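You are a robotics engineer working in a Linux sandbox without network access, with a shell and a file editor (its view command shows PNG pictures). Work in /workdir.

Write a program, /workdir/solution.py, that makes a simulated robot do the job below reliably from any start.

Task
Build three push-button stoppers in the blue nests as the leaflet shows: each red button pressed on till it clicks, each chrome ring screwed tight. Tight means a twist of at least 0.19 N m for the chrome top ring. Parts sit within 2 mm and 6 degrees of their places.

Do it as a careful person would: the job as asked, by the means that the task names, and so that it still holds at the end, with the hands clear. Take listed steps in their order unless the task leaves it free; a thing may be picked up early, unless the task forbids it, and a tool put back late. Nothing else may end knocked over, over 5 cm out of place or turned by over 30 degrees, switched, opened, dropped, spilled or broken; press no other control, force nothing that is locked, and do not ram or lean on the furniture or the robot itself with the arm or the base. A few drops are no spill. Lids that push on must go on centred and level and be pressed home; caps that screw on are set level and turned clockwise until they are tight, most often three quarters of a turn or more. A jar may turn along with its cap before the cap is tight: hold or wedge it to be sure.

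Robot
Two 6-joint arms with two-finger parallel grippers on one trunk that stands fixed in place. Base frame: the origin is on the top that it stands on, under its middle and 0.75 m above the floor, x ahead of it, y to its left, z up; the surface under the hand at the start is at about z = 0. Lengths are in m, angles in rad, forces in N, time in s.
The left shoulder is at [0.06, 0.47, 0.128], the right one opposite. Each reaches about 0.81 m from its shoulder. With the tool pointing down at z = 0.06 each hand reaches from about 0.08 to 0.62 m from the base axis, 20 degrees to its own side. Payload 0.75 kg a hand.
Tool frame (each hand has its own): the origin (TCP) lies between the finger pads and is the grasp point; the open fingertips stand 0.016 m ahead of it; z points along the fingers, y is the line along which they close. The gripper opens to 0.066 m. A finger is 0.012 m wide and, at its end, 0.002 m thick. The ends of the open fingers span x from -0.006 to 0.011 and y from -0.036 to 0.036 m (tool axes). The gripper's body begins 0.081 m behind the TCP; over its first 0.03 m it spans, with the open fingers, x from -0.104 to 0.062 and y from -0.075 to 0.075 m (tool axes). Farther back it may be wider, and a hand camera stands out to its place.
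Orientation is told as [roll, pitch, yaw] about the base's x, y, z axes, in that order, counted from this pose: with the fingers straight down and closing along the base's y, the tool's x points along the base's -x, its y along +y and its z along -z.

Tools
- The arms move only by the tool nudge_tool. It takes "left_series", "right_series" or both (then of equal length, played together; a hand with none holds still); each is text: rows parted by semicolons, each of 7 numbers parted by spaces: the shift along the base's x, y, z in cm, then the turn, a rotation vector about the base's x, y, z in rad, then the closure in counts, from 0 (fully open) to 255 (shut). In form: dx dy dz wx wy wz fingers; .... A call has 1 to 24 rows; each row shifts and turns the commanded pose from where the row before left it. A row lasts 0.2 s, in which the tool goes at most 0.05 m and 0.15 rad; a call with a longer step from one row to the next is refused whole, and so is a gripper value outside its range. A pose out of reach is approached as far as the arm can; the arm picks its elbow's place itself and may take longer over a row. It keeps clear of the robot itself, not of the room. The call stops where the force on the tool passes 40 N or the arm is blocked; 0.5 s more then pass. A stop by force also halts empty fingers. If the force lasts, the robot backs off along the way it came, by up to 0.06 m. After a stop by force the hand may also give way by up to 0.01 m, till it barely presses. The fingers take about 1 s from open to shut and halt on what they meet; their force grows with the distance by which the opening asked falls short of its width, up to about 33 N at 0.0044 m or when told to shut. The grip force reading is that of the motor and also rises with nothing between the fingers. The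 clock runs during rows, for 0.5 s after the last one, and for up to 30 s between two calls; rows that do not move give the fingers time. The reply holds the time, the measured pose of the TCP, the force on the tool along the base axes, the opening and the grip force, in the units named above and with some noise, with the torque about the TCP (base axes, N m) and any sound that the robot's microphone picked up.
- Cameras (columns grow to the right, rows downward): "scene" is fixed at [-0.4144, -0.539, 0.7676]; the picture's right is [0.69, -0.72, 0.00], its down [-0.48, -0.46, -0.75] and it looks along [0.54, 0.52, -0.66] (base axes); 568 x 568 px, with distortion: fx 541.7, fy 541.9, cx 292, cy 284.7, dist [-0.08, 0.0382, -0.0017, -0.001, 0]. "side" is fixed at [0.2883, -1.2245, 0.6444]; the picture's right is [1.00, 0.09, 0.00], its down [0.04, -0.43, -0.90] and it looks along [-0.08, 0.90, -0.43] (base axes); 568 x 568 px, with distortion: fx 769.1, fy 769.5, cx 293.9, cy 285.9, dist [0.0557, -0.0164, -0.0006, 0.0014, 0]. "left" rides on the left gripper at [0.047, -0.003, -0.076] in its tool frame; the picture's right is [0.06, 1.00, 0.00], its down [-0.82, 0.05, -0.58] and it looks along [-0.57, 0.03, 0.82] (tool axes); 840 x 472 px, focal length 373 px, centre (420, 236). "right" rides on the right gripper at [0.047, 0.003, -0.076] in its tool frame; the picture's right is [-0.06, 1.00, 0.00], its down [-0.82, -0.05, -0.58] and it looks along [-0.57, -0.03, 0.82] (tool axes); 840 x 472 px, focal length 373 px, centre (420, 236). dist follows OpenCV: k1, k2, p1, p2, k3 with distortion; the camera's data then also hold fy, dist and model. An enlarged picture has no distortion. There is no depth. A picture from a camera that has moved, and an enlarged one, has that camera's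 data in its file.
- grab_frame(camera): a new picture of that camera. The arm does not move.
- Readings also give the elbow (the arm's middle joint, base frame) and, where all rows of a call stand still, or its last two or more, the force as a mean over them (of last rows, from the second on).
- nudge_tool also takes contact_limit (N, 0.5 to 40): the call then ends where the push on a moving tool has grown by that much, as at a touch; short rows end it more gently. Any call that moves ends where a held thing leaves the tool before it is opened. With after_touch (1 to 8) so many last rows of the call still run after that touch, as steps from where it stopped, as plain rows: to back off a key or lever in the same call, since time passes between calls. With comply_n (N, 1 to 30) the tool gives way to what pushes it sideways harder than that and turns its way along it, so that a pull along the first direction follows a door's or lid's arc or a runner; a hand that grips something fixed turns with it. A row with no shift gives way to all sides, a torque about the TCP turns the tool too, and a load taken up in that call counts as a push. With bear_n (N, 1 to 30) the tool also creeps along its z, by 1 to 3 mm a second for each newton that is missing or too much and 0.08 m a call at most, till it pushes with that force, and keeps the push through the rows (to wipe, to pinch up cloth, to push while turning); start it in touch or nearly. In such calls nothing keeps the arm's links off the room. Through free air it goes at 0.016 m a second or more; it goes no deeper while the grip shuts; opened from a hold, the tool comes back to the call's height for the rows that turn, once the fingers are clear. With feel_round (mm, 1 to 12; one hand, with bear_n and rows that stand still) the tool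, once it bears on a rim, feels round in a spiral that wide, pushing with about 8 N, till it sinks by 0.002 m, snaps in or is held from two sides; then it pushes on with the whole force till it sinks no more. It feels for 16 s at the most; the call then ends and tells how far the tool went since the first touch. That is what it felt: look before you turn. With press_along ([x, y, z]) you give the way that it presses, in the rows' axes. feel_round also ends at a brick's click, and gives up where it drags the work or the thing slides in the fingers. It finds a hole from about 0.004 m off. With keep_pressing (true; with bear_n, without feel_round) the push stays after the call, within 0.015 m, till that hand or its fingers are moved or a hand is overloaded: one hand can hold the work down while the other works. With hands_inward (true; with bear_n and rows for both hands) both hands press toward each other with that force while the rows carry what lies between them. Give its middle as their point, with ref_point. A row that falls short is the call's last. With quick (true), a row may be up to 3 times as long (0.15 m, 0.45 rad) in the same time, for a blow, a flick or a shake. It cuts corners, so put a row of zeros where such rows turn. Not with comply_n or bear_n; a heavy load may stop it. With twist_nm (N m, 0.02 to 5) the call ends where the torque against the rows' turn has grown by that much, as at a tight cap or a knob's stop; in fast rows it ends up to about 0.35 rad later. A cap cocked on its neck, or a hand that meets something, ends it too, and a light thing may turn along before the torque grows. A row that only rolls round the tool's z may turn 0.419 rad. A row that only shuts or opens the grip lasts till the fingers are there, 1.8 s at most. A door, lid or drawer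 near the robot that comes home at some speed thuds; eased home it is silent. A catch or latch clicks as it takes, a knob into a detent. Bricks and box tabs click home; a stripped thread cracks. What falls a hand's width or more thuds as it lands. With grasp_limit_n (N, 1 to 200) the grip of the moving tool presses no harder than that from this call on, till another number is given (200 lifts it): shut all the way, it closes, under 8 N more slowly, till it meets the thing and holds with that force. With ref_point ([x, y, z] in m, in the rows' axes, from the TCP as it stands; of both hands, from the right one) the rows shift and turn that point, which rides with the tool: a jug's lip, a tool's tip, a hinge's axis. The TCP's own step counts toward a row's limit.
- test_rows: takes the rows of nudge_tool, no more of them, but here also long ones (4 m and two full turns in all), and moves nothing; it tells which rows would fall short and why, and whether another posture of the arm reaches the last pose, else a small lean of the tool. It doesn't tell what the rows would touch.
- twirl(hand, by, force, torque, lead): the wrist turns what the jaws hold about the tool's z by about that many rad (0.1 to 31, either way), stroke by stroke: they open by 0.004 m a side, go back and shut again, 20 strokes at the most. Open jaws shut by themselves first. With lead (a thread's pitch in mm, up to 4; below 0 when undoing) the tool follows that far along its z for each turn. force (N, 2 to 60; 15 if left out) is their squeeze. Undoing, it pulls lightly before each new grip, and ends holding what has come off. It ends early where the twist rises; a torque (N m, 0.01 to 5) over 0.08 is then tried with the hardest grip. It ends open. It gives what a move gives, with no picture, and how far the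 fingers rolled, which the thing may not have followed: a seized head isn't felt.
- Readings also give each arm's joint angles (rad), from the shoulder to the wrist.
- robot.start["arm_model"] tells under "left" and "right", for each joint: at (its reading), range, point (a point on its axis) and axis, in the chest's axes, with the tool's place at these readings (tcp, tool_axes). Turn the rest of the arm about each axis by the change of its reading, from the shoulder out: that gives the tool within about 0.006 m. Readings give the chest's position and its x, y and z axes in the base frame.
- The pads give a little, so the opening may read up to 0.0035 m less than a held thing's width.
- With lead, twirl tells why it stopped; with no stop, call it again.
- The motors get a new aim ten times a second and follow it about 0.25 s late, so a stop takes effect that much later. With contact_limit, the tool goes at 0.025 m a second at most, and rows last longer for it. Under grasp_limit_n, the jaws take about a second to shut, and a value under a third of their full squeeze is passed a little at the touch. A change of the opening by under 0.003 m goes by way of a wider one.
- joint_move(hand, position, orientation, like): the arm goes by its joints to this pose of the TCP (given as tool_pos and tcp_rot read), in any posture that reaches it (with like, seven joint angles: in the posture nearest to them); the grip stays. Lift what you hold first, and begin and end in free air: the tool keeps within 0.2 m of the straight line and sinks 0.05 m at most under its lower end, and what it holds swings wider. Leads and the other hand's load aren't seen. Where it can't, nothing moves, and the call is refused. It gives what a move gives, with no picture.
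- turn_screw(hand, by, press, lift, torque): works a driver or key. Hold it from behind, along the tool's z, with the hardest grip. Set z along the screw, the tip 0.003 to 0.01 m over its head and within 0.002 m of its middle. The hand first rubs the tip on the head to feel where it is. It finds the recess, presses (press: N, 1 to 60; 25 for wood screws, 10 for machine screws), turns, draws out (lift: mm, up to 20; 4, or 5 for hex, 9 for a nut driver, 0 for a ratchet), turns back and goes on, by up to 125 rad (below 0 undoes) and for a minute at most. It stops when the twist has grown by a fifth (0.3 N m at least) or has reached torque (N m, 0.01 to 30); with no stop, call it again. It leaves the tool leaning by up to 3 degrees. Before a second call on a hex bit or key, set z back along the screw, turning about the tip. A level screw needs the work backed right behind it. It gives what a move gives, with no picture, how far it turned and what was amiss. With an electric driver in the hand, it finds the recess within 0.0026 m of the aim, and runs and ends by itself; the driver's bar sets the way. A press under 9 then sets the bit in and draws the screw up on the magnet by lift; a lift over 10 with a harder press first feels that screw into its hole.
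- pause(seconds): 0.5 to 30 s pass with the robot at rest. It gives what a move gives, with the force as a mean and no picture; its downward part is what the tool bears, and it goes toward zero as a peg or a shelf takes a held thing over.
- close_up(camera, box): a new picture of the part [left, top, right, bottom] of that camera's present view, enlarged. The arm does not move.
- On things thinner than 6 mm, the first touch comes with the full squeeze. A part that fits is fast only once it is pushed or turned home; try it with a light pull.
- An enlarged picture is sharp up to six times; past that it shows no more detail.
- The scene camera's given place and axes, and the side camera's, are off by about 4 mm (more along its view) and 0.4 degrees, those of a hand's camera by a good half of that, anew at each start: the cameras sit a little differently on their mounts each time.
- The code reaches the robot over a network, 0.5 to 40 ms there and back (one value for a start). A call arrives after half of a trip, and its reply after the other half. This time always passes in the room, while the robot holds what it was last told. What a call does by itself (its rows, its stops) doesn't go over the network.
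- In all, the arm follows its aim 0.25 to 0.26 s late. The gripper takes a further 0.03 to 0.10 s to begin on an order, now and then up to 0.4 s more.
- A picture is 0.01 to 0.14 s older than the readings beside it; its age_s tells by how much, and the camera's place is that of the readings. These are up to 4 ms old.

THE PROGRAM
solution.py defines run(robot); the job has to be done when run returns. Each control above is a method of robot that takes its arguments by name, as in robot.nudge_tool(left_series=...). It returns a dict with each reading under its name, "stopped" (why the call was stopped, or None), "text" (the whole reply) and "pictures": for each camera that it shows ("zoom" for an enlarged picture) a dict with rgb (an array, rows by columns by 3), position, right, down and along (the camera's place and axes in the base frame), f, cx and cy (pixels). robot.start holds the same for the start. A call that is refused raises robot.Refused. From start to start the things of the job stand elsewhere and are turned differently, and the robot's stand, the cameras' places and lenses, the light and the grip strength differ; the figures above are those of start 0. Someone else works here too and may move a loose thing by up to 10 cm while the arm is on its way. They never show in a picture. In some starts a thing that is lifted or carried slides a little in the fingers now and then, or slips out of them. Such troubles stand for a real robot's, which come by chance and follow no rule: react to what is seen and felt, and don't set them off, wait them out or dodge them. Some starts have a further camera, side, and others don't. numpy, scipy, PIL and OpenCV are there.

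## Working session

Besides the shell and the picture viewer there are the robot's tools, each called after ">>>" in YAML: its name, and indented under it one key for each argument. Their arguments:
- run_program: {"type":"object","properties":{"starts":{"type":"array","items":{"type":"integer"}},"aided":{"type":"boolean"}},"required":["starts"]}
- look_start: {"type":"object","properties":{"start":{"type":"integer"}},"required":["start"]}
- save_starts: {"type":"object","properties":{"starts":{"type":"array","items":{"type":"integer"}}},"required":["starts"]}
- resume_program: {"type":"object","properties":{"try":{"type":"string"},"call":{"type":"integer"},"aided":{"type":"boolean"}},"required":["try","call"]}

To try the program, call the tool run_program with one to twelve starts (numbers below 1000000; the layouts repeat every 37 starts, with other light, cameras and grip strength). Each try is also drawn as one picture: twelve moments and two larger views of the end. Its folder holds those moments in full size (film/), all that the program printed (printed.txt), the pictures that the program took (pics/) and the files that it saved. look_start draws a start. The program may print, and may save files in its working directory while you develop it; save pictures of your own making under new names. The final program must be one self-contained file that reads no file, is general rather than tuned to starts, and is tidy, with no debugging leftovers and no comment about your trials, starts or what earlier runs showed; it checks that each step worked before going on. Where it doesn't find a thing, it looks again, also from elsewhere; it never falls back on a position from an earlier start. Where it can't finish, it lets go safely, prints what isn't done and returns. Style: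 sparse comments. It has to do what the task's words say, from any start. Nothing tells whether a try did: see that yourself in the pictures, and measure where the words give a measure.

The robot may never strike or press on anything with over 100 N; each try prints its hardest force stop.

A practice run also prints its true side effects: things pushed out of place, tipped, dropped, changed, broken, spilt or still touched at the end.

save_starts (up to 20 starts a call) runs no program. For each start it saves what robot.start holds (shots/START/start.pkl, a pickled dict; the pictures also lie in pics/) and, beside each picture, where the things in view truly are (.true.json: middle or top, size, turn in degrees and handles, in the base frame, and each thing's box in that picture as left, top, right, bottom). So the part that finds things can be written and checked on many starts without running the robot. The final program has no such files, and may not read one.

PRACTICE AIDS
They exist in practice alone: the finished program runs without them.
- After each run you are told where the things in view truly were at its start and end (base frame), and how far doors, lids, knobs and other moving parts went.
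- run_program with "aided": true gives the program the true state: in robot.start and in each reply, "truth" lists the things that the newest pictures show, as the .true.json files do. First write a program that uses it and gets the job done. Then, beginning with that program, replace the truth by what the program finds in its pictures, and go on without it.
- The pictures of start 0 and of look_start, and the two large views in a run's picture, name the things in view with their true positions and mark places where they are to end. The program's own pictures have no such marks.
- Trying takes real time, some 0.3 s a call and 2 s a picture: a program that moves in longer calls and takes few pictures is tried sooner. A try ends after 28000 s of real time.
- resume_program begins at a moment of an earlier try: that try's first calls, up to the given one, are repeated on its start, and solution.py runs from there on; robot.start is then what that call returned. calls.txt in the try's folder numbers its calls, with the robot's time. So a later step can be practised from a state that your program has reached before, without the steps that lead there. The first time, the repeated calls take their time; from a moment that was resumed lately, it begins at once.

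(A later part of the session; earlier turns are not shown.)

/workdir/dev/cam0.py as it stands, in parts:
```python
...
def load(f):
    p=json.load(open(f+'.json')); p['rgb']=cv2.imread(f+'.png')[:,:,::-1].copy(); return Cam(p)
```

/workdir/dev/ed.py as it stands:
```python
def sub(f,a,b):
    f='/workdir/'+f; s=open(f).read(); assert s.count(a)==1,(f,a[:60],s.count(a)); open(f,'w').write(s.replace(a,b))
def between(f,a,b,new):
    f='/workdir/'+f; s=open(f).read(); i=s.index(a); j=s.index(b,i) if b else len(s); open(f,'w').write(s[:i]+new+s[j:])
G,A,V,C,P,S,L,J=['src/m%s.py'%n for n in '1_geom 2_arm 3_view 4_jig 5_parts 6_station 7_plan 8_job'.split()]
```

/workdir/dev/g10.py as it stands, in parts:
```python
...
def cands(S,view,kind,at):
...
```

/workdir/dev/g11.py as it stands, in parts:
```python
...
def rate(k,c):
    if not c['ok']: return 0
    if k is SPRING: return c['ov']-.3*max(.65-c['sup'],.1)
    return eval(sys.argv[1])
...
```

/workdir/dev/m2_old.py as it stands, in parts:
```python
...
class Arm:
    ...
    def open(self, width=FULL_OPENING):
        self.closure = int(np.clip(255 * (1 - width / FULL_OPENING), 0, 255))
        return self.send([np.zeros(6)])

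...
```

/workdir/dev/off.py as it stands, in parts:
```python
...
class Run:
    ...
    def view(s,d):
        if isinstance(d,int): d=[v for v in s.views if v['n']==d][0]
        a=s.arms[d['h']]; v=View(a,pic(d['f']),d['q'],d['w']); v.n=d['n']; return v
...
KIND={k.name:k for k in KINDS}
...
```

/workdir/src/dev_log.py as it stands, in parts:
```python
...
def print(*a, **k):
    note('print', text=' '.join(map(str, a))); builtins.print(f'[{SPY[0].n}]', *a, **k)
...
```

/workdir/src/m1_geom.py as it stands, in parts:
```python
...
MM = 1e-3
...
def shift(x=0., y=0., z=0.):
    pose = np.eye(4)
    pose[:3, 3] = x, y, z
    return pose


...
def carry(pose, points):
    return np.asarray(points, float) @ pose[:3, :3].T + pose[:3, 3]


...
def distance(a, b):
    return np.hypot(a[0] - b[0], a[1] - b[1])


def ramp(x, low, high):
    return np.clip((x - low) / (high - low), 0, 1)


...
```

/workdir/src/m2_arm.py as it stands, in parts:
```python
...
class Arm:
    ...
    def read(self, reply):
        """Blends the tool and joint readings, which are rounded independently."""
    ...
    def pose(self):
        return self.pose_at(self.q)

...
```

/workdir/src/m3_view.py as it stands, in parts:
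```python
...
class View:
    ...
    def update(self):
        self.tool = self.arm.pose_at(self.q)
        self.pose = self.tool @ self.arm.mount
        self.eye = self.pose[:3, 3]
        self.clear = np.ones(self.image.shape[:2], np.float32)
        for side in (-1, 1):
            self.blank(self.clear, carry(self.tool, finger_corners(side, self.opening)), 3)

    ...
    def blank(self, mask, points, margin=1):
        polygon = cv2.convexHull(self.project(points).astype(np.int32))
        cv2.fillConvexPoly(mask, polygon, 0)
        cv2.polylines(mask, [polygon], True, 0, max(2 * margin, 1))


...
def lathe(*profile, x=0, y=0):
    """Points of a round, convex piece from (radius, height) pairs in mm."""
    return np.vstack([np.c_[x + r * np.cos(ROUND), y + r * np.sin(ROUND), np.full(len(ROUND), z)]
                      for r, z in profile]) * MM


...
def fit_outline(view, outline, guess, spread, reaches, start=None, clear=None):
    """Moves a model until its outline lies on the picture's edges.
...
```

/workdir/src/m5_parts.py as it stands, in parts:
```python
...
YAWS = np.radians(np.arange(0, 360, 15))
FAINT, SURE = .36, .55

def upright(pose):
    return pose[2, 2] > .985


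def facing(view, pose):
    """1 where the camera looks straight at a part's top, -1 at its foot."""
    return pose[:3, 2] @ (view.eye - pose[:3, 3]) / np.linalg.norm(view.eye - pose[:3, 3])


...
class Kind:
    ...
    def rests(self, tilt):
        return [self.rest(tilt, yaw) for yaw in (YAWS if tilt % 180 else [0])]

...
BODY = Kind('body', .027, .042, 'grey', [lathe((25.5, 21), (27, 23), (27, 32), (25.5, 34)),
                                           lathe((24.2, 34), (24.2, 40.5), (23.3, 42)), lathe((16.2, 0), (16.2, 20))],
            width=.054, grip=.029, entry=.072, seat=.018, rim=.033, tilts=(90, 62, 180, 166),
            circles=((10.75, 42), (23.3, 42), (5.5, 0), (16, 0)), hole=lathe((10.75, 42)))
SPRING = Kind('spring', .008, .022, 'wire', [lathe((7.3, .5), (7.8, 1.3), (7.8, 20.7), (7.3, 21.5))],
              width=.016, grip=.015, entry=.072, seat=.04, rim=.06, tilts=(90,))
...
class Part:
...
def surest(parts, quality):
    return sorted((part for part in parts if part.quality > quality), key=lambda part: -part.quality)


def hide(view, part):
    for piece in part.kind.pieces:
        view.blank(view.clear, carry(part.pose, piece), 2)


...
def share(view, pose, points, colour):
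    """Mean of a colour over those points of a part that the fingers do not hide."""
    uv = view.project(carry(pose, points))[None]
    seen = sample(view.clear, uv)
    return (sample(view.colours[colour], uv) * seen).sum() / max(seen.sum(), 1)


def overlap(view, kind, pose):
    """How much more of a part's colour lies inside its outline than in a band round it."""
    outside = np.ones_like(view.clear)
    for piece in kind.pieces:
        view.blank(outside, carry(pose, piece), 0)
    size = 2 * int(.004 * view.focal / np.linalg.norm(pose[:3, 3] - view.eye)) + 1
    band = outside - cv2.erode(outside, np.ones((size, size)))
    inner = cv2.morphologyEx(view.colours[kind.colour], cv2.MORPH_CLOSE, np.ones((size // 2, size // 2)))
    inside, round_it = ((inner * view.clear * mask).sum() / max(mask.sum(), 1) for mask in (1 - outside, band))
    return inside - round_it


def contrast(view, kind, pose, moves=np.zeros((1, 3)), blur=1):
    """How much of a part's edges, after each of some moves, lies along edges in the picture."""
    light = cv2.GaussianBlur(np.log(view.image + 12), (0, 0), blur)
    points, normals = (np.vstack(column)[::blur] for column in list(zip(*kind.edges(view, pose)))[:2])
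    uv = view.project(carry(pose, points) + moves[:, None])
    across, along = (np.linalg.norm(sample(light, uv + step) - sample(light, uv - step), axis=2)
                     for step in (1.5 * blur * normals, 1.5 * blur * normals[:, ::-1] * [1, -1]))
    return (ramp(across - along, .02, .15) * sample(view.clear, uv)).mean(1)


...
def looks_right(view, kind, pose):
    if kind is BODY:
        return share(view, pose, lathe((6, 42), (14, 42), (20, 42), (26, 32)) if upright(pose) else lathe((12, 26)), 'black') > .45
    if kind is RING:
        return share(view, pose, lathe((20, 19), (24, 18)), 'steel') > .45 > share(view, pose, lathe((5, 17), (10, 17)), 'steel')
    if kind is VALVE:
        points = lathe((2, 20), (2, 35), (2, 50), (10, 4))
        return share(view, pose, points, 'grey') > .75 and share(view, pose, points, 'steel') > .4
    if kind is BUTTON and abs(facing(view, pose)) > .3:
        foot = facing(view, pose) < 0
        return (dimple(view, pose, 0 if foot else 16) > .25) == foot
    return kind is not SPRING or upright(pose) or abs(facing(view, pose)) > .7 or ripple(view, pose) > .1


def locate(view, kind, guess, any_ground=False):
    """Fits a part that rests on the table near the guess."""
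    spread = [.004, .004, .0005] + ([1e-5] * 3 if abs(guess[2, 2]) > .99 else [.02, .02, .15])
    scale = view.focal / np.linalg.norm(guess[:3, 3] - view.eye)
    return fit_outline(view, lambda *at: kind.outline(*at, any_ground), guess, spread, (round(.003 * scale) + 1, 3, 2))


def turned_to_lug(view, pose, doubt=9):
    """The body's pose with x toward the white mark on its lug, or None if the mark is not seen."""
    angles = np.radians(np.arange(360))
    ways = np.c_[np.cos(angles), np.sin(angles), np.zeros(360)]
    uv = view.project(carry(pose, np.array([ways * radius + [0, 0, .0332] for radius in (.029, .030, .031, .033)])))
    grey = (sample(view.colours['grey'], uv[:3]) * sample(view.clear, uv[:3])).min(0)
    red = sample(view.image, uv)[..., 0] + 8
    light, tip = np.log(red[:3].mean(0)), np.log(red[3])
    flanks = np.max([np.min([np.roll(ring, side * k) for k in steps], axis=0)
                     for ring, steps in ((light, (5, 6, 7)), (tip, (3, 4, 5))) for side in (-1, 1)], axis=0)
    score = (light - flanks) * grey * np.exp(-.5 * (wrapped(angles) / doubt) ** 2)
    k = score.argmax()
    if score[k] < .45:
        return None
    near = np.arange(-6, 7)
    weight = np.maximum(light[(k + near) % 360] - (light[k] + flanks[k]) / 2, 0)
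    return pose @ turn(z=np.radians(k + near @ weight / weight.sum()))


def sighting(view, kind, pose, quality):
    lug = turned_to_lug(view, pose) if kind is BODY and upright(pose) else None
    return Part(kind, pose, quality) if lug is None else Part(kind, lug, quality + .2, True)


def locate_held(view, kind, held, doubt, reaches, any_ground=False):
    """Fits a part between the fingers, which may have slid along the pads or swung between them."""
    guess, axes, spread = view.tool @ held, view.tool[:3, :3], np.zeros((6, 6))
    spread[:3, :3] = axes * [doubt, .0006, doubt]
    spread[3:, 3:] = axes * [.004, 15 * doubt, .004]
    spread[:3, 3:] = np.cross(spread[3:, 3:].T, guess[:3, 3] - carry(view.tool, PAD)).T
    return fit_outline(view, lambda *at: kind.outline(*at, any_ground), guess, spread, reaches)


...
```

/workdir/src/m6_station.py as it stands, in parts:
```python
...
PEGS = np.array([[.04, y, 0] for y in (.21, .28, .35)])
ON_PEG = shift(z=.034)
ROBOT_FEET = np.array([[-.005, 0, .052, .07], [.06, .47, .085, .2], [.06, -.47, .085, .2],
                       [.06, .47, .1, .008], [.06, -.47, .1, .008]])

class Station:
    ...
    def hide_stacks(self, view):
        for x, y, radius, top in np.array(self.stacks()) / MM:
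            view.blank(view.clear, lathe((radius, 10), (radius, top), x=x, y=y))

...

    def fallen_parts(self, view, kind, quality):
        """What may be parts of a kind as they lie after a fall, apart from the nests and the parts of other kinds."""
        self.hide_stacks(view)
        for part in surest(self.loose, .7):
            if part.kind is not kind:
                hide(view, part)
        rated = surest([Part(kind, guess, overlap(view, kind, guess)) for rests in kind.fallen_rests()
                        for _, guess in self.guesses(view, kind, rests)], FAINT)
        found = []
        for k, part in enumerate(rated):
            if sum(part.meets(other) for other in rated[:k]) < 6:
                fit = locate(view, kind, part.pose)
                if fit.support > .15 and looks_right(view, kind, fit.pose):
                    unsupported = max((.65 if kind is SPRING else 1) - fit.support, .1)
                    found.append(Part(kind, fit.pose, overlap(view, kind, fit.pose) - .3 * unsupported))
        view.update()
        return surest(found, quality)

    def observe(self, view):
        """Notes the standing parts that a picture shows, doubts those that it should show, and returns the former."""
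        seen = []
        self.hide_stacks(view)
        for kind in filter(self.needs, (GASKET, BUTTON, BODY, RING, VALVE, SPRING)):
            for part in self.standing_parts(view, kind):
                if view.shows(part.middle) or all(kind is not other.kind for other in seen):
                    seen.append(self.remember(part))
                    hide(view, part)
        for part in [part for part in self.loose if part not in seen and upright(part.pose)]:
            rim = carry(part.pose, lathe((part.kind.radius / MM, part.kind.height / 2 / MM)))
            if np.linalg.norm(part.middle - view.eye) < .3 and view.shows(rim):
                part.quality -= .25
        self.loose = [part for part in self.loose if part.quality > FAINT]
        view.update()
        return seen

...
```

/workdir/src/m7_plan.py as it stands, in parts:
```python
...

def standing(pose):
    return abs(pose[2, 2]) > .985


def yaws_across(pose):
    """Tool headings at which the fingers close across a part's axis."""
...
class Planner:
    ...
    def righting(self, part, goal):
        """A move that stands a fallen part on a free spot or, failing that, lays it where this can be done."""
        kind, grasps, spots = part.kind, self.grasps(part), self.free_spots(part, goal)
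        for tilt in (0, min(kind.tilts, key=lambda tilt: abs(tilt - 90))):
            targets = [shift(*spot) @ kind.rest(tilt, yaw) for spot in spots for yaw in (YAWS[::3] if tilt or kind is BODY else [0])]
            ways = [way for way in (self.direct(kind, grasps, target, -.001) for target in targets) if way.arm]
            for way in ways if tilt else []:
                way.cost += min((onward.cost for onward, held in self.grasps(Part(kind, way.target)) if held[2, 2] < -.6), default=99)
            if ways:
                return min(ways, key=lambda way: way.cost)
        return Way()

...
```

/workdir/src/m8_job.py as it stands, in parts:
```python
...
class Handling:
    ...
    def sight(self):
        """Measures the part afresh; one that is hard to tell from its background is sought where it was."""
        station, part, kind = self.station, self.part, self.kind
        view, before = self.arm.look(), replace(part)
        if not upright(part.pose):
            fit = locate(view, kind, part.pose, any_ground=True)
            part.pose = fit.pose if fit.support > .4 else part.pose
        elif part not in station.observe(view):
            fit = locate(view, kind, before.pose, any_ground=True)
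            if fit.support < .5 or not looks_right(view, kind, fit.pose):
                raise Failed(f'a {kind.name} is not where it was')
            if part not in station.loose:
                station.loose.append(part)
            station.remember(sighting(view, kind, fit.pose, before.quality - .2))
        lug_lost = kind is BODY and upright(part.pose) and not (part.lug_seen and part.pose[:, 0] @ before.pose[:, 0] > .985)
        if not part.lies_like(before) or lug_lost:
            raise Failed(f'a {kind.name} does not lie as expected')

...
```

View /workdir/start0/pics/000_scene.png

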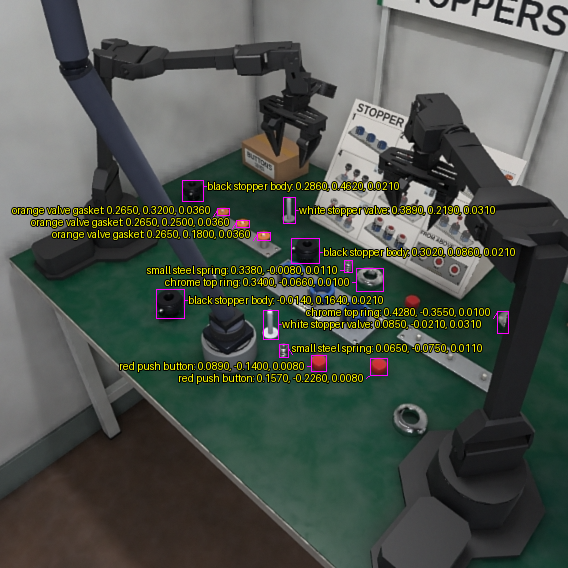

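```bash
cd /workdir && cat > dev/g13.py <<'E'
exec(open('/workdir/dev/off.py').read())
D=pickle.load(open('/workdir/dev/cands.pkl','rb')); tl=lambda p: np.degrees(np.arccos(p[2,2].clip(-1,1)))
k=KIND[sys.argv[1]]
for o,C in D:
    if o['kind']!=k.name: continue
    f=lambda c:(c['con']+c['sup'])/2
    c=max(C,key=f)
    e=distance(Part(k,c['pose']).middle,o['c'])*1e3
    if o['cls']=='standing' and tl(c['pose'])<3 and f(c)>.7: continue
    if o['cls']=='ghost' and f(c)<.45: continue
    print(f"{o['run'][1:3]}_{o['run'][9:]}:{o['n']} {o['cls'][:5]} {o['tilt']}/{tl(c['pose']):.0f} e{e:.0f} s{f(c):.2f} ins{c['ins']:.2f} blk{c['blk']:.2f} stl{c['stl']:.2f} ok{int(c['ok'])} fl{(c['floor']-c['fl'])*1e3:.0f}")
E
python3 dev/g13.py body
```

```text
19_14:254 falle 180/180 e5 s0.73 ins0.80 blk0.80 stl0.01 ok1 fl-1
19_14:256 falle 180/172 e4 s0.69 ins0.86 blk0.79 stl0.06 ok1 fl2
19_14:479 falle 180/180 e3 s0.67 ins0.91 blk0.66 stl0.25 ok1 fl-2
19_14:481 falle 180/180 e3 s0.74 ins0.91 blk0.86 stl0.05 ok1 fl-1
19_16:337 falle 180/180 e4 s0.74 ins0.81 blk0.79 stl0.02 ok1 fl-0
19_16:421 falle 180/180 e5 s0.69 ins0.82 blk0.82 stl0.01 ok1 fl1
19_16:366 falle 180/180 e4 s0.76 ins0.92 blk0.92 stl0.00 ok1 fl-1
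19_16:368 falle 180/178 e5 s0.75 ins0.87 blk0.87 stl0.00 ok1 fl2
19_3:233 falle 62/61 e3 s0.76 ins0.80 blk0.79 stl0.01 ok1 fl1
19_3:235 falle 62/61 e2 s0.75 ins0.80 blk0.78 stl0.02 ok1 fl1
19_5:204 falle 90/92 e3 s0.59 ins0.78 blk0.78 stl0.00 ok1 fl-2
19_5:206 falle 90/89 e3 s0.79 ins0.90 blk0.87 stl0.02 ok1 fl-2
19_5:411 falle 62/62 e2 s0.72 ins0.85 blk0.85 stl0.00 ok1 fl0
20_10:384 falle 180/180 e5 s0.71 ins0.91 blk0.90 stl0.01 ok1 fl1
20_10:387 falle 180/177 e4 s0.82 ins0.86 blk0.86 stl0.00 ok1 fl1
20_10:414 falle 90/90 e3 s0.77 ins0.81 blk0.80 stl0.00 ok1 fl-1
20_10:416 falle 90/91 e2 s0.69 ins0.81 blk0.81 stl0.00 ok1 fl-2
20_13:582 falle 180/177 e6 s0.80 ins0.75 blk0.75 stl0.00 ok1 fl2
20_13:590 falle 180/176 e3 s0.81 ins0.81 blk0.81 stl0.00 ok1 fl0
20_13:631 falle 90/89 e2 s0.73 ins0.72 blk0.72 stl0.00 ok1 fl-1
20_13:634 falle 90/89 e1 s0.72 ins0.61 blk0.57 stl0.04 ok1 fl-0
20_13:654 falle 62/60 e4 s0.74 ins0.66 blk0.66 stl0.00 ok1 fl-0
20_13:664 falle 62/60 e4 s0.73 ins0.64 blk0.64 stl0.00 ok1 fl0
20_13:685 falle 62/61 e2 s0.75 ins0.71 blk0.70 stl0.01 ok1 fl-0
20_13:692 falle 62/60 e4 s0.71 ins0.65 blk0.65 stl0.00 ok1 fl-0
20_13:726 falle 180/180 e4 s0.75 ins0.67 blk0.67 stl0.00 ok1 fl-1
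20_13:729 falle 180/180 e5 s0.69 ins0.63 blk0.63 stl0.00 ok1 fl2
20_13:770 falle 90/89 e3 s0.81 ins0.72 blk0.72 stl0.00 ok1 fl-1
20_13:780 falle 90/89 e3 s0.72 ins0.70 blk0.70 stl0.00 ok1 fl-0
20_13:937 ghost -1/66 e20 s0.45 ins0.61 blk0.06 stl0.55 ok0 fl-1
20_4:557 falle 167/169 e3 s0.79 ins0.92 blk0.92 stl0.00 ok1 fl0
20_4:780 falle 167/168 e3 s0.78 ins0.93 blk0.93 stl0.00 ok1 fl-1
20_4:830 falle 90/88 e1 s0.76 ins0.77 blk0.76 stl0.00 ok1 fl4
20_4:833 falle 90/64 e2 s0.51 ins0.58 blk0.55 stl0.04 ok1 fl1
20_4:708 ghost -1/54 e7 s0.46 ins0.95 blk0.85 stl0.10 ok1 fl2
20_6:583 falle 62/61 e2 s0.79 ins0.90 blk0.89 stl0.01 ok1 fl-1
20_6:715 falle 62/61 e2 s0.65 ins0.83 blk0.80 stl0.03 ok1 fl1
20_7:454 falle 180/172 e3 s0.71 ins0.84 blk0.84 stl0.00 ok1 fl-1
20_7:459 falle 180/180 e8 s0.69 ins0.77 blk0.77 stl0.00 ok1 fl2
20_7:533 falle 180/180 e4 s0.85 ins0.95 blk0.56 stl0.39 ok0 fl-4
20_7:537 falle 180/180 e5 s0.75 ins0.82 blk0.82 stl0.00 ok1 fl-2
20_7:568 falle 90/90 e2 s0.73 ins0.78 blk0.78 stl0.00 ok1 fl-2
20_7:572 falle 90/90 e3 s0.83 ins0.35 blk0.34 stl0.01 ok0 fl0
20_7:664 ghost -1/166 e1 s0.76 ins0.80 blk0.49 stl0.31 ok1 fl-1
20_7:706 ghost -1/167 e4 s0.67 ins0.81 blk0.50 stl0.31 ok1 fl-2
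21_40:385 falle 180/179 e4 s0.76 ins0.88 blk0.87 stl0.00 ok1 fl2
21_40:387 falle 180/180 e4 s0.75 ins0.90 blk0.88 stl0.02 ok1 fl1
21_40:420 falle 90/89 e3 s0.81 ins0.86 blk0.86 stl0.00 ok1 fl-1
21_40:422 falle 90/90 e5 s0.88 ins0.39 blk0.38 stl0.01 ok0 fl-0
21_41:375 falle 62/61 e4 s0.77 ins0.83 blk0.82 stl0.01 ok1 fl-1
21_41:377 falle 62/61 e4 s0.75 ins0.85 blk0.85 stl0.00 ok1 fl1
21_42:361 falle 62/61 e4 s0.64 ins0.62 blk0.62 stl0.00 ok1 fl1
21_42:483 falle 62/60 e5 s0.62 ins0.63 blk0.63 stl0.00 ok1 fl0
21_42:421 ghost -1/52 e12 s0.45 ins0.99 blk0.72 stl0.27 ok0 fl3
21_43:427 falle 180/177 e5 s0.83 ins0.87 blk0.87 stl0.00 ok1 fl1
21_43:429 falle 180/177 e5 s0.82 ins0.87 blk0.87 stl0.00 ok1 fl1
21_43:460 falle 90/90 e3 s0.78 ins0.74 blk0.74 stl0.00 ok1 fl-1
21_43:462 falle 90/90 e3 s0.72 ins0.76 blk0.76 stl0.00 ok1 fl-0
21_43:483 falle 63/62 e4 s0.72 ins0.72 blk0.72 stl0.00 ok1 fl1
21_43:485 falle 63/62 e2 s0.74 ins0.70 blk0.70 stl0.00 ok1 fl1
21_43:490 ghost -1/165 e2 s0.67 ins0.72 blk0.32 stl0.41 ok0 fl-1
21_43:709 ghost -1/60 e18 s0.48 ins1.00 blk0.59 stl0.41 ok1 fl-1
```

```bash
cd /workdir && sed -i "s/if not c\['ok'\]: return 0/if not (c['ok'] if k is not BODY or c['pose'][2,2]>.985 else c['stl']<.26): return 0/" dev/g11.py && for e in "(c['con']+c['sup'])/2*ramp(c['ins'],.2,.7)+.04*(abs(c['pose'][2,2])>.985)" "(c['con']+c['sup'])/2*ramp(c['ins'],.1,.35)+.04*(abs(c['pose'][2,2])>.985)"  "(c['con']+c['sup'])/2*ramp(c['ins'],-.2,.5)+.04*(abs(c['pose'][2,2])>.985)" ; do echo "== $e"; python3 dev/g11.py "$e"; done
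```

```text
== (c['con']+c['sup'])/2*ramp(c['ins'],.2,.7)+.04*(abs(c['pose'][2,2])>.985)
valve fallen 44 [43, 80, 93, 96, 98] standing 33 [82, 91, 96, 100, 102] ghost 8 [0, 16, 50, 58, 61] 
   wrong: 20_2:310 90/80 e24 s0.50 | 20_6:583 110/108 e8 s0.62
gasket fallen 13 [84, 85, 90, 99, 99] standing 1 [97, 97, 97, 97, 97] ghost 0  
   wrong: 19_14:283 14/0 e1 s0.84 | 19_14:285 14/0 e1 s0.83 | 20_6:583 125/63 e14 s0.11 | 20_6:715 125/91 e2 s0.41 | 21_44:230 110/95 e3 s0.85
body fallen 52 [25, 60, 75, 81, 87] standing 37 [0, 78, 83, 88, 90] ghost 12 [0, 0, 2, 46, 64] 
   wrong: 20_4:833 90/64 e2 s0.39 | 20_7:459 180/180 e8 s0.73 | 20_7:533 180/0 e7 s0.67
spring fallen 25 [54, 57, 67, 75, 78] standing 26 [51, 70, 76, 92, 94] ghost 38 [-35, -23, 23, 47, 57] 
   wrong: 19_19:259 90/0 e5 s0.30 | 19_5:237 90/0 e26 s-0.19 | 20_18:149 90/90 e11 s0.49 | 21_40:567 0/90 e42 s0.74
button fallen 16 [92, 93, 95, 100, 100] standing 16 [86, 91, 102, 104, 104] ghost 1 [103, 103, 103, 103, 103] 
   wrong: 19_14:449 180/85 e5 s0.92 | 19_5:309 165/180 e0 s0.88 | 19_5:311 165/180 e1 s0.82
== (c['con']+c['sup'])/2*ramp(c['ins'],.1,.35)+.04*(abs(c['pose'][2,2])>.985)
valve fallen 45 [62, 78, 93, 96, 98] standing 33 [82, 91, 96, 100, 102] ghost 8 [0, 24, 50, 58, 61] 
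   wrong: 20_6:583 110/108 e8 s0.62
gasket fallen 13 [84, 85, 90, 99, 99] standing 1 [97, 97, 97, 97, 97] ghost 0  
   wrong: 19_14:283 14/0 e1 s0.84 | 19_14:285 14/0 e1 s0.83 | 20_6:583 125/63 e14 s0.44 | 20_6:715 125/91 e2 s0.68 | 21_44:230 110/95 e3 s0.85
body fallen 52 [59, 71, 76, 84, 88] standing 37 [0, 78, 83, 88, 90] ghost 12 [0, 0, 14, 46, 64] 
   wrong: 20_4:833 90/64 e2 s0.51 | 20_7:459 180/180 e8 s0.73 | 20_7:533 180/0 e7 s0.67
spring fallen 25 [54, 57, 67, 75, 78] standing 26 [51, 70, 76, 92, 94] ghost 38 [-35, -23, 23, 47, 57] 
   wrong: 19_19:259 90/0 e5 s0.30 | 19_5:237 90/0 e26 s-0.19 | 20_18:149 90/90 e11 s0.49 | 21_40:567 0/90 e42 s0.74
button fallen 16 [92, 93, 95, 100, 100] standing 16 [86, 91, 102, 104, 104] ghost 1 [103, 103, 103, 103, 103] 
   wrong: 19_14:449 180/85 e5 s0.92 | 19_5:309 165/180 e0 s0.88 | 19_5:311 165/180 e1 s0.82
== (c['con']+c['sup'])/2*ramp(c['ins'],-.2,.5)+.04*(abs(c['pose'][2,2])>.985)
valve fallen 45 [61, 78, 93, 96, 98] standing 33 [82, 91, 96, 100, 102] ghost 8 [0, 24, 50, 58, 61] 
   wrong: 20_6:583 110/108 e8 s0.62
gasket fallen 13 [84, 85, 90, 99, 99] standing 1 [97, 97, 97, 97, 97] ghost 0  
   wrong: 19_14:283 14/0 e1 s0.84 | 19_14:285 14/0 e1 s0.83 | 20_6:583 125/63 e14 s0.39 | 20_6:715 125/91 e2 s0.68 | 21_44:230 110/95 e3 s0.85
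body fallen 52 [59, 69, 75, 81, 87] standing 37 [0, 78, 83, 88, 90] ghost 12 [0, 0, 21, 46, 64] 
   wrong: 20_4:833 90/64 e2 s0.51 | 20_7:459 180/180 e8 s0.73 | 20_7:533 180/0 e7 s0.67
spring fallen 25 [54, 57, 67, 75, 78] standing 26 [51, 70, 76, 92, 94] ghost 38 [-35, -23, 23, 47, 57] 
   wrong: 19_19:259 90/0 e5 s0.30 | 19_5:237 90/0 e26 s-0.19 | 20_18:149 90/90 e11 s0.49 | 21_40:567 0/90 e42 s0.74
button fallen 16 [92, 93, 95, 100, 100] standing 16 [86, 91, 102, 104, 104] ghost 1 [103, 103, 103, 103, 103] 
   wrong: 19_14:449 180/85 e5 s0.92 | 19_5:309 165/180 e0 s0.88 | 19_5:311 165/180 e1 s0.82
```

```bash
cd /workdir && cat dev/notes_.py dev/g2.py dev/n9.py; cat runs/020_start13/printed.txt | cut -c1-150; cat runs/021_start43/printed.txt | cut -c1-150; cat runs/021_start40/printed.txt | cut -c1-150 | head -8
```

```text
# nt.py run a b [tags] : print notes between calls a and b
import sys,pickle,numpy as np
np.set_printoptions(precision=1,suppress=True,linewidth=200)
log=pickle.load(open('/workdir/runs/'+sys.argv[1]+'/log.pkl','rb')); a,b=int(sys.argv[2]),int(sys.argv[3]); tags=sys.argv[4].split(',') if len(sys.argv)>4 else None
def f(k,v):
    if isinstance(v,np.ndarray): return str((v[:3,3] if v.ndim==2 else v)*1e3)
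    if isinstance(v,(float,np.floating)): return f'{v*1e3:.1f}' if k in('z','short','w') else f'{v:.2f}'
    return str(v)
n=-1
for l in log:
    if l[0]!='note':
        n+=1
        if a<=n<=b and (l[2].get('stopped') or l[2].get('heard') or any('reach,' in k or 'short' in k for k in l[2])) and not tags: print(n,'**',l[2].get('stopped'),l[2].get('heard'),[str(v)[:150] for k,v in l[2].items() if 'reach,' in k or 'short' in k])
    elif a<=n<=b and (l[1] in tags if tags else l[1] not in('view','roll','cal')):
        print(n,l[1],' '.join(f'{k}={f(k,v)}' for k,v in l[2].items() if k not in('state','before','held','offset','mount','q') or (k=='q' and l[1]=='roll')))
# truth of one kind through a span of calls: g2.py run a b kinds
exec(open('/workdir/dev/off.py').read())
R=Run(sys.argv[1]); a,b=int(sys.argv[2]),int(sys.argv[3]); last={}
for d in R.views:
    if a<=d['n']<=b:
        s=[f"{k.name[:3]}({c[0]*1e3:.0f},{c[1]*1e3:.0f},{c[2]*1e3:.0f} t{o.get('tilt')} y{o['yaw']:.0f})" for k,c,o in parts_true(R,d) if k.name in sys.argv[4].split(',')]
        new=[x for x in s if x not in last]; last.update(dict.fromkeys(s))
        if new: print(d['n'],' '.join(new))
import sys,pickle,glob,collections,numpy as np
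np.set_printoptions(precision=2,suppress=True,linewidth=200)
D=collections.defaultdict(list)
for r in sorted(glob.glob('/workdir/runs/'+sys.argv[1]+'*')):
    log=pickle.load(open(r+'/log.pkl','rb')); n=-1; kind=None; phase=None; out=[]; ang=[]
    for l in log:
        if l[0]!='note':
            n+=1
            if l[2].get('stopped'): out.append(f'{n} STOP {l[2]["stopped"][:50]}')
            h=l[2].get('heard')
            if h and 'snap' not in str(h): out.append(f'{n} heard {h}')
            continue
        t,x=l[1],l[2]
        if t=='pick': kind=x['kind']; phase='pick'; stop=x['target'][2]<.005; D['stopover'].append(stop); nh=0
        elif t=='hold':
            nh+=1
            if x['slid'] and nh>1 and abs(x['d'][:3]).max()>.002 or abs(x['d'][3:]).max()>.07: out.append(f'{n} {kind} h{nh} slid {(x["d"]*[1e3,1e3,1e3,57,57,57]).round(1).tolist()}')
        elif t=='line_up>' and phase!='screw': phase='put'
        elif t=='tighten': phase='screw'; ang=[]
        elif t=='descend>':
            D[kind,phase].append(x['short']*1e3)
            if x['short']>(.005 if phase=='put' and not stop else .003): out.append(f'{n} {kind} {phase} short {x["short"]*1e3:.1f}')
        elif t=='inspect>' and not x['ok']: out.append(f'{n} {kind} inspect fails')
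        elif t=='screw>': ang.append(x['angle']); tw=x['twists']
        elif t=='tighten>': D['angle'].append(sum(ang)); D['twist'].append(abs(tw[-1])*1e3); D['strokes'].append(len(ang))
        elif t=='press>' and not x['ok']: out.append(f'{n} no snap')
    print(r[-7:],' | '.join(out))
for k,v in D.items(): print(k,len(v),np.percentile(np.array(v,float),[0,10,50,90,100]), np.mean(v).round(2))
[81] the left arm was stopped on its way: injected slip
[233] a valve is not where it was
[276] a gasket is not where it was
[281] a gasket is not where it was
[286] a gasket is not where it was
[311] the left arm was stopped on its way: injected slip
[316] a gasket is not where it was
[451] the right arm was stopped on its way: injected slip
[593] a body is not where it was
[648] the fingers met something beside a body
[654] a body is not where it was
[664] a body is not where it was
[685] a body was not gripped well
[729] a body is not where it was
[770] a body is not where it was
[780] a body is not where it was
[864] a body is not where it was
[937] a body is not where it was
[947] a body is not where it was
[957] a body is not where it was
[967] a body is not where it was
[977] a body is not where it was
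[977] a spring is out of reach
[977] a spring is out of reach
[977] a spring is out of reach
[977] a spring is out of reach
[977] a spring is out of reach
[979] a spring is out of reach
[981] a spring is not where it was
[984] a spring is not where it was
[1008] the right arm was stopped on its way: injected slip
[1011] a spring is out of reach
[1020] a spring is not where it was
[1025] a spring is not where it was
[1034] a spring is not where it was
[1036] a spring is not where it was
[1079] a spring is not where it was
[1086] a spring is not where it was
[1091] a spring is not where it was
[1094] a spring is not where it was
[1097] a spring is not where it was
[1122] the right arm was stopped on its way: injected slip
[1171] the right arm was stopped on its way: injected slip
[1265] Not done: stopper 2 lacks its spring, button, ring
[1265] Not done: stopper 3 lacks its body, spring, button, ring
end 1265 2302.9
drop valve [74] the left arm was stopped on its way: injected slip
[422] a body slipped out of the fingers
[477] a body slipped out of the fingers
[1041] Not done: stopper 3 lacks its body, spring, button, ring
end 1041 1951.4
drop body [380] the left arm was stopped on its way: injected slip
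[450] a body does not lie as expected
drop spring [537] the right arm was stopped on its way: injected slip
[551] a spring is out of reach
[559] a spring is out of reach
[626] a spring is out of reach
[728] a spring is out of reach
[733] a spring is out of reach
```

```bash
cd /workdir && python3 dev/notes_.py 021_start43 405 500 | cut -c1-200; python3 dev/g2.py 021_start43 405 500 body; echo; python3 dev/notes_.py 021_start40 383 475 pick,hold,examine\>,print,let_go | cut -c1-200; python3 dev/g2.py 021_start40 383 475 body
```

```text
407 inspect> kind=body index=1 ok=True stem=[ 0.7 -0.4  0. ]
407 fit kind=body at=[457.6 504.1  20.9] index=2 quality=0.97
407 pick kind=body arm=left yaw=3.93 lean=0 put_yaw=0 cost=2.23 grip=0.03 target=[273.  152.5  18. ]
410 sight> ok=True pose=[458.5 504.7   0.2] kind=body
413 sight> ok=True pose=[458.6 504.3   0.2] kind=body
417 descend> short=0.4 z=29.6 miss=[0.3 0.  0.4]
419 hold kind=body slid=False d=[  0.6   0.1   0.8   0.1 -17.4  -1.1]
422 ** stopped in row 9 (left hand): the held thing left the tool; the commanded pose is now the measured one None []
422 print text=a body slipped out of the fingers
422 recover kind=body
423 search kind=body count=1
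425 examine kind=body at=[363.9 564.7  20.9] tilt=180.00 quality=0.71
427 examine> at=[364.3 565.4  20.6] tilt=180.00 quality=0.74
427 fit kind=body at=[364.3 565.4  20.6] index=2 quality=0.74
427 examine kind=body at=[364.3 565.4  20.6] tilt=180.00 quality=0.74
429 examine> at=[364.  565.4  20.5] tilt=180.00 quality=0.73
429 pick kind=body arm=left yaw=4.97 lean=-0.80 put_yaw=-0.79 cost=7.49 grip=0.01 target=[105.2 114.8  27. ]
431 sight> ok=True pose=[363.1 564.8  41.5] kind=body
434 sight> ok=True pose=[363.1 564.8  41.5] kind=body
438 descend> short=0.2 z=33.7 miss=[ 0.  -1.6  0.2]
440 hold kind=body slid=True d=[-0.2 -0.6  1.5  0.5 29.1  0.4]
444 hold kind=body slid=False d=[ 0.   0.7 -0.8 -0.2  7.7 -0.1]
447 hold kind=body slid=True d=[ 1.8 -0.1 -1.5 -0.3 -5.8 -0.3]
450 line_up> miss=[0.6 0.4 1.8] tilt=[3.9 5.3 2.4]
451 hold kind=body slid=False d=[0. 0. 0. 0. 0. 0.]
455 descend> short=4.3 z=29.0 miss=[-0.8 -1.2  3. ]
455 let_go kind=body
458 fit kind=body at=[120. 100.  27.] index=2 quality=0.73
458 examine kind=body at=[120. 100.  27.] tilt=90.00 quality=0.73
462 examine> at=[122.5  86.9  24.2] tilt=61.65 quality=0.65
462 pick kind=body arm=right yaw=2.04 lean=0.70 put_yaw=0 cost=3.49 grip=0.03 target=[ 240. -140.    0.]
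465 sight> ok=True pose=[114.1 103.4  14.3] kind=body
468 sight> ok=True pose=[114.1 103.4  14.3] kind=body
472 descend> short=0.2 z=28.2 miss=[ 0.1 -0.1  0.2]
474 hold kind=body slid=False d=[0. 0. 0. 0. 0. 0.]
477 ** stopped in row 8 (right hand): the held thing left the tool; the commanded pose is now the measured one None []
477 print text=a body slipped out of the fingers
477 recover kind=body
478 search kind=body count=1
480 examine kind=body at=[65.6 33.8 20.9] tilt=0.00 quality=0.49
487 examine> 
487 examine kind=body at=[138.8 -65.5  20.8] tilt=180.00 quality=0.73
492 examine> 
407 bod(461,511,21 t0 y136) bod(271,69,39 t0 y-90) bod(271,-15,39 t0 y-90)
419 bod(461,512,21 t0 y136)
425 bod(364,572,21 t180 y-12)
440 bod(363,573,21 t180 y-12)
444 bod(361,572,109 t180 y-12)
447 bod(121,105,109 t88 y46)
451 bod(125,101,38 t89 y46)
460 bod(124,95,24 t90 y36)
474 bod(124,96,24 t90 y36)
480 bod(63,44,26 t63 y-137)

385 examine> at=[388.  248.   20.6] tilt=180.00 quality=0.65
387 examine> at=[388.5 248.4  20.6] tilt=180.00 quality=0.67
387 pick kind=body arm=left yaw=1.05 lean=0.80 put_yaw=2.36 cost=8.12 grip=0.01 target=[ 225.2 -125.2   27. ]
398 hold kind=body slid=False d=[-0.9 -0.4 -0.9 -0.2 14.   0.2]
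402 hold kind=body slid=False d=[-0.3 -0.4 -0.4  0.4 35.3 -0.7]
405 hold kind=body slid=True d=[-0.   0.1 -2.5  1.7 13.1 -1.7]
410 hold kind=body slid=False d=[-0.   0.   0.1  1.1  3.3 -1.3]
413 let_go kind=body
420 examine> at=[ 236.5 -146.7   26.5] tilt=89.54 quality=0.71
420 pick kind=body arm=right yaw=2.28 lean=0.90 put_yaw=0 cost=5.14 grip=0.03 target=[ 240. -140.    0.]
431 hold kind=body slid=True d=[ 1.  -0.1 -1.7  1.  25.4  0.8]
435 hold kind=body slid=False d=[ 0.1 -0.1 -0.1  1.3 -0.8  1.1]
438 hold kind=body slid=True d=[ 2.   0.   2.6  0.4 51.   0.6]
442 hold kind=body slid=False d=[ 0.1 -0.1  0.4  1.2  6.3  0.7]
445 let_go kind=body
448 pick kind=body arm=right yaw=0.00 lean=0 put_yaw=0 cost=2.45 grip=0.03 target=[140.   0.   0.]
450 print text=a body does not lie as expected
453 examine> at=[ 239.7 -139.9   20.9] tilt=0.00 quality=1
453 pick kind=body arm=right yaw=0.79 lean=0 put_yaw=0 cost=2.89 grip=0.03 target=[140.   0.   0.]
464 hold kind=body slid=False d=[-0.8 -0.1  0.1  0.6 -2.1 -0.1]
468 hold kind=body slid=False d=[ 0.4 -0.1 -0.2  1.   5.1 -0.1]
470 hold kind=body slid=False d=[ -0.8   0.    0.    1.5 -26.2   0.1]
474 hold kind=body slid=False d=[-0.2 -0.   0.2  0.  -2.3 -0.1]
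383 bod(392,244,21 t180 y117) bod(271,69,39 t0 y-90) bod(271,-16,39 t0 y-90)
402 bod(392,243,107 t180 y117)
405 bod(243,-142,120 t94 y-138)
410 bod(244,-147,44 t94 y-138)
420 bod(238,-150,29 t90 y-140)
431 bod(237,-150,29 t90 y-140)
435 bod(236,-151,115 t90 y-140)
438 bod(246,-140,109 t2 y134)
442 bod(245,-140,34 t1 y135)
450 bod(246,-140,21 t0 y135)
464 bod(247,-140,21 t0 y135)
468 bod(247,-141,107 t0 y135)
470 bod(142,0,111 t0 y-91)
474 bod(142,-1,35 t1 y-90)
```

```bash
cd /workdir && rm -rf keep/src_021b && cp -r src keep/src_021b && cat > /tmp/e1.py <<'E'
exec(open('/workdir/dev/ed.py').read())
sub(L,'''def standing(pose):
    return abs(pose[2, 2]) > .985


''','')
sub(P,'''def facing(view, pose):''','''def standing(pose):
    return abs(pose[2, 2]) > .985


def facing(view, pose):''')
sub(P,'FAINT, SURE = .36, .55','FAINT, SURE, CLEAR = .36, .55, .66')
sub(L,"for tilt in (0, min(kind.tilts, key=lambda tilt: abs(tilt - 90))):","for tilt in (0, kind.tilts[0]):")
between(P,'def overlap(view, kind, pose):','def contrast(','''def footprint(view, kind, pose):
    outside = np.ones_like(view.clear)
    for piece in kind.pieces:
        view.blank(outside, carry(pose, piece), 0)
    return 1 - outside


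def filling(view, mask, colour):
    return (colour * view.clear * mask).sum() / max(mask.sum(), 1)


def overlap(view, kind, pose):
    """How much more of a part's colour lies inside its outline than in a band round it."""
    inside, size = footprint(view, kind, pose), 2 * int(.004 * view.focal / np.linalg.norm(pose[:3, 3] - view.eye)) + 1
    colour = cv2.morphologyEx(view.colours[kind.colour], cv2.MORPH_CLOSE, np.ones((size // 2, size // 2)))
    return filling(view, inside, colour) - filling(view, cv2.dilate(inside, np.ones((size, size))) - inside, colour)


''')
sub(P,'''    if kind is BODY:
        return share(view, pose, lathe((6, 42), (14, 42), (20, 42), (26, 32)) if upright(pose) else lathe((12, 26)), 'black') > .45
''','''    if kind is BODY and upright(pose):
        return share(view, pose, lathe((6, 42), (14, 42), (20, 42), (26, 32)), 'black') > .45
    if kind is BODY:
        return filling(view, footprint(view, kind, pose), view.colours['steel']) < .26
''')
sub(P,'''def turned_to_lug(''','''def locate_fallen(view, kind, guess):
    """Fits a part by its edges, whatever it lies on or leans against; a spring's wire has no steady edge."""
    if kind is SPRING:
        return locate(view, kind, guess)
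    spread = [.003, .003, .001] + ([1e-5] * 3 if abs(guess[2, 2]) > .99 else [.08, .08, .15])
    return fit_outline(view, kind.edges, guess, spread, (5, 3, 2, 2))


def turned_to_lug(''')
sub(P,'''def locate_held(''','''def appraise(view, kind, guess):
    """The part near a guess, rated by how well a close picture bears it out."""
    fit = locate_fallen(view, kind, guess)
    if kind is SPRING:
        quality = overlap(view, kind, fit.pose) + .3 * min(fit.support - .25, .3)
    else:
        coloured = ramp(filling(view, footprint(view, kind, fit.pose), view.colours[kind.colour]), .1, .35)
        quality = coloured * (contrast(view, kind, fit.pose)[0] + fit.support) / 2 + .04 * standing(fit.pose)
    return sighting(view, kind, fit.pose, quality) if looks_right(view, kind, fit.pose) else Part(kind, fit.pose)


def locate_held(''')
between(S,'    def fallen_parts(','    def observe(','''    def hide_others(self, view, kind):
        self.hide_stacks(view)
        for part in surest(self.loose, .7):
            if part.kind is not kind:
                hide(view, part)

    def blotches(self, view, kind, tilts):
        """Poses at which a part would cover what a picture has of its colour."""
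        return surest([Part(kind, guess, overlap(view, kind, guess)) for tilt in tilts
                       for _, guess in self.guesses(view, kind, kind.rests(tilt))], FAINT)

    def hints(self, view, kind):
        """What may be fallen parts of a kind."""
        self.hide_others(view, kind)
        found = [part for part in self.blotches(view, kind, kind.tilts[::2]) if looks_right(view, kind, part.pose)]
        view.update()
        return found

    def part_at(self, view, kind, point, seen):
        """The part, standing or fallen, that a picture from above shows best near a point."""
        self.hide_others(view, kind)
        if kind is SPRING:
            guesses = [part for part in self.blotches(view, kind, kind.tilts) if distance(part.middle, point) < .04]
        else:
            guesses, floors = [], {self.floor(point + step) for step in ROUND_ABOUT[::16]}
            for floor, tilt in product(floors, (0, *kind.tilts)):
                for rest in kind.rests(tilt):
                    guess = shift(*point[:2], floor) @ rest
                    scores = contrast(view, kind, guess, ROUND_ABOUT, 2)
                    guesses.append(Part(kind, shift(*ROUND_ABOUT[scores.argmax()]) @ guess, scores.max()))
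        parts = [appraise(view, kind, guess.pose) for guess in seen + surest(guesses, 0)[:10]]
        view.update()
        return max(parts, key=lambda part: part.quality, default=Part(kind, shift(*point)))

''')
sub(S,"ON_PEG = shift(z=.034)\n","ON_PEG = shift(z=.034)\nROUND_ABOUT = np.array([[x, y, 0] for x in range(-30, 31, 2) for y in range(-30, 31, 2)]) * MM\n")
sub(J,'''            fit = locate(view, kind, part.pose, any_ground=True)
            part.pose''','''            fit = locate_fallen(view, kind, part.pose)
            part.pose''')
E
python3 /tmp/e1.py; grep -n "fallen_parts" src/m*.py
```

```text
src/m8_job.py:242:            found, fallen = at_hint(surest(seen, .45)) or found, at_hint(station.fallen_parts(view, kind, FAINT))
src/m8_job.py:265:            for hint in hints + station.fallen_parts(view, kind, .45):
```

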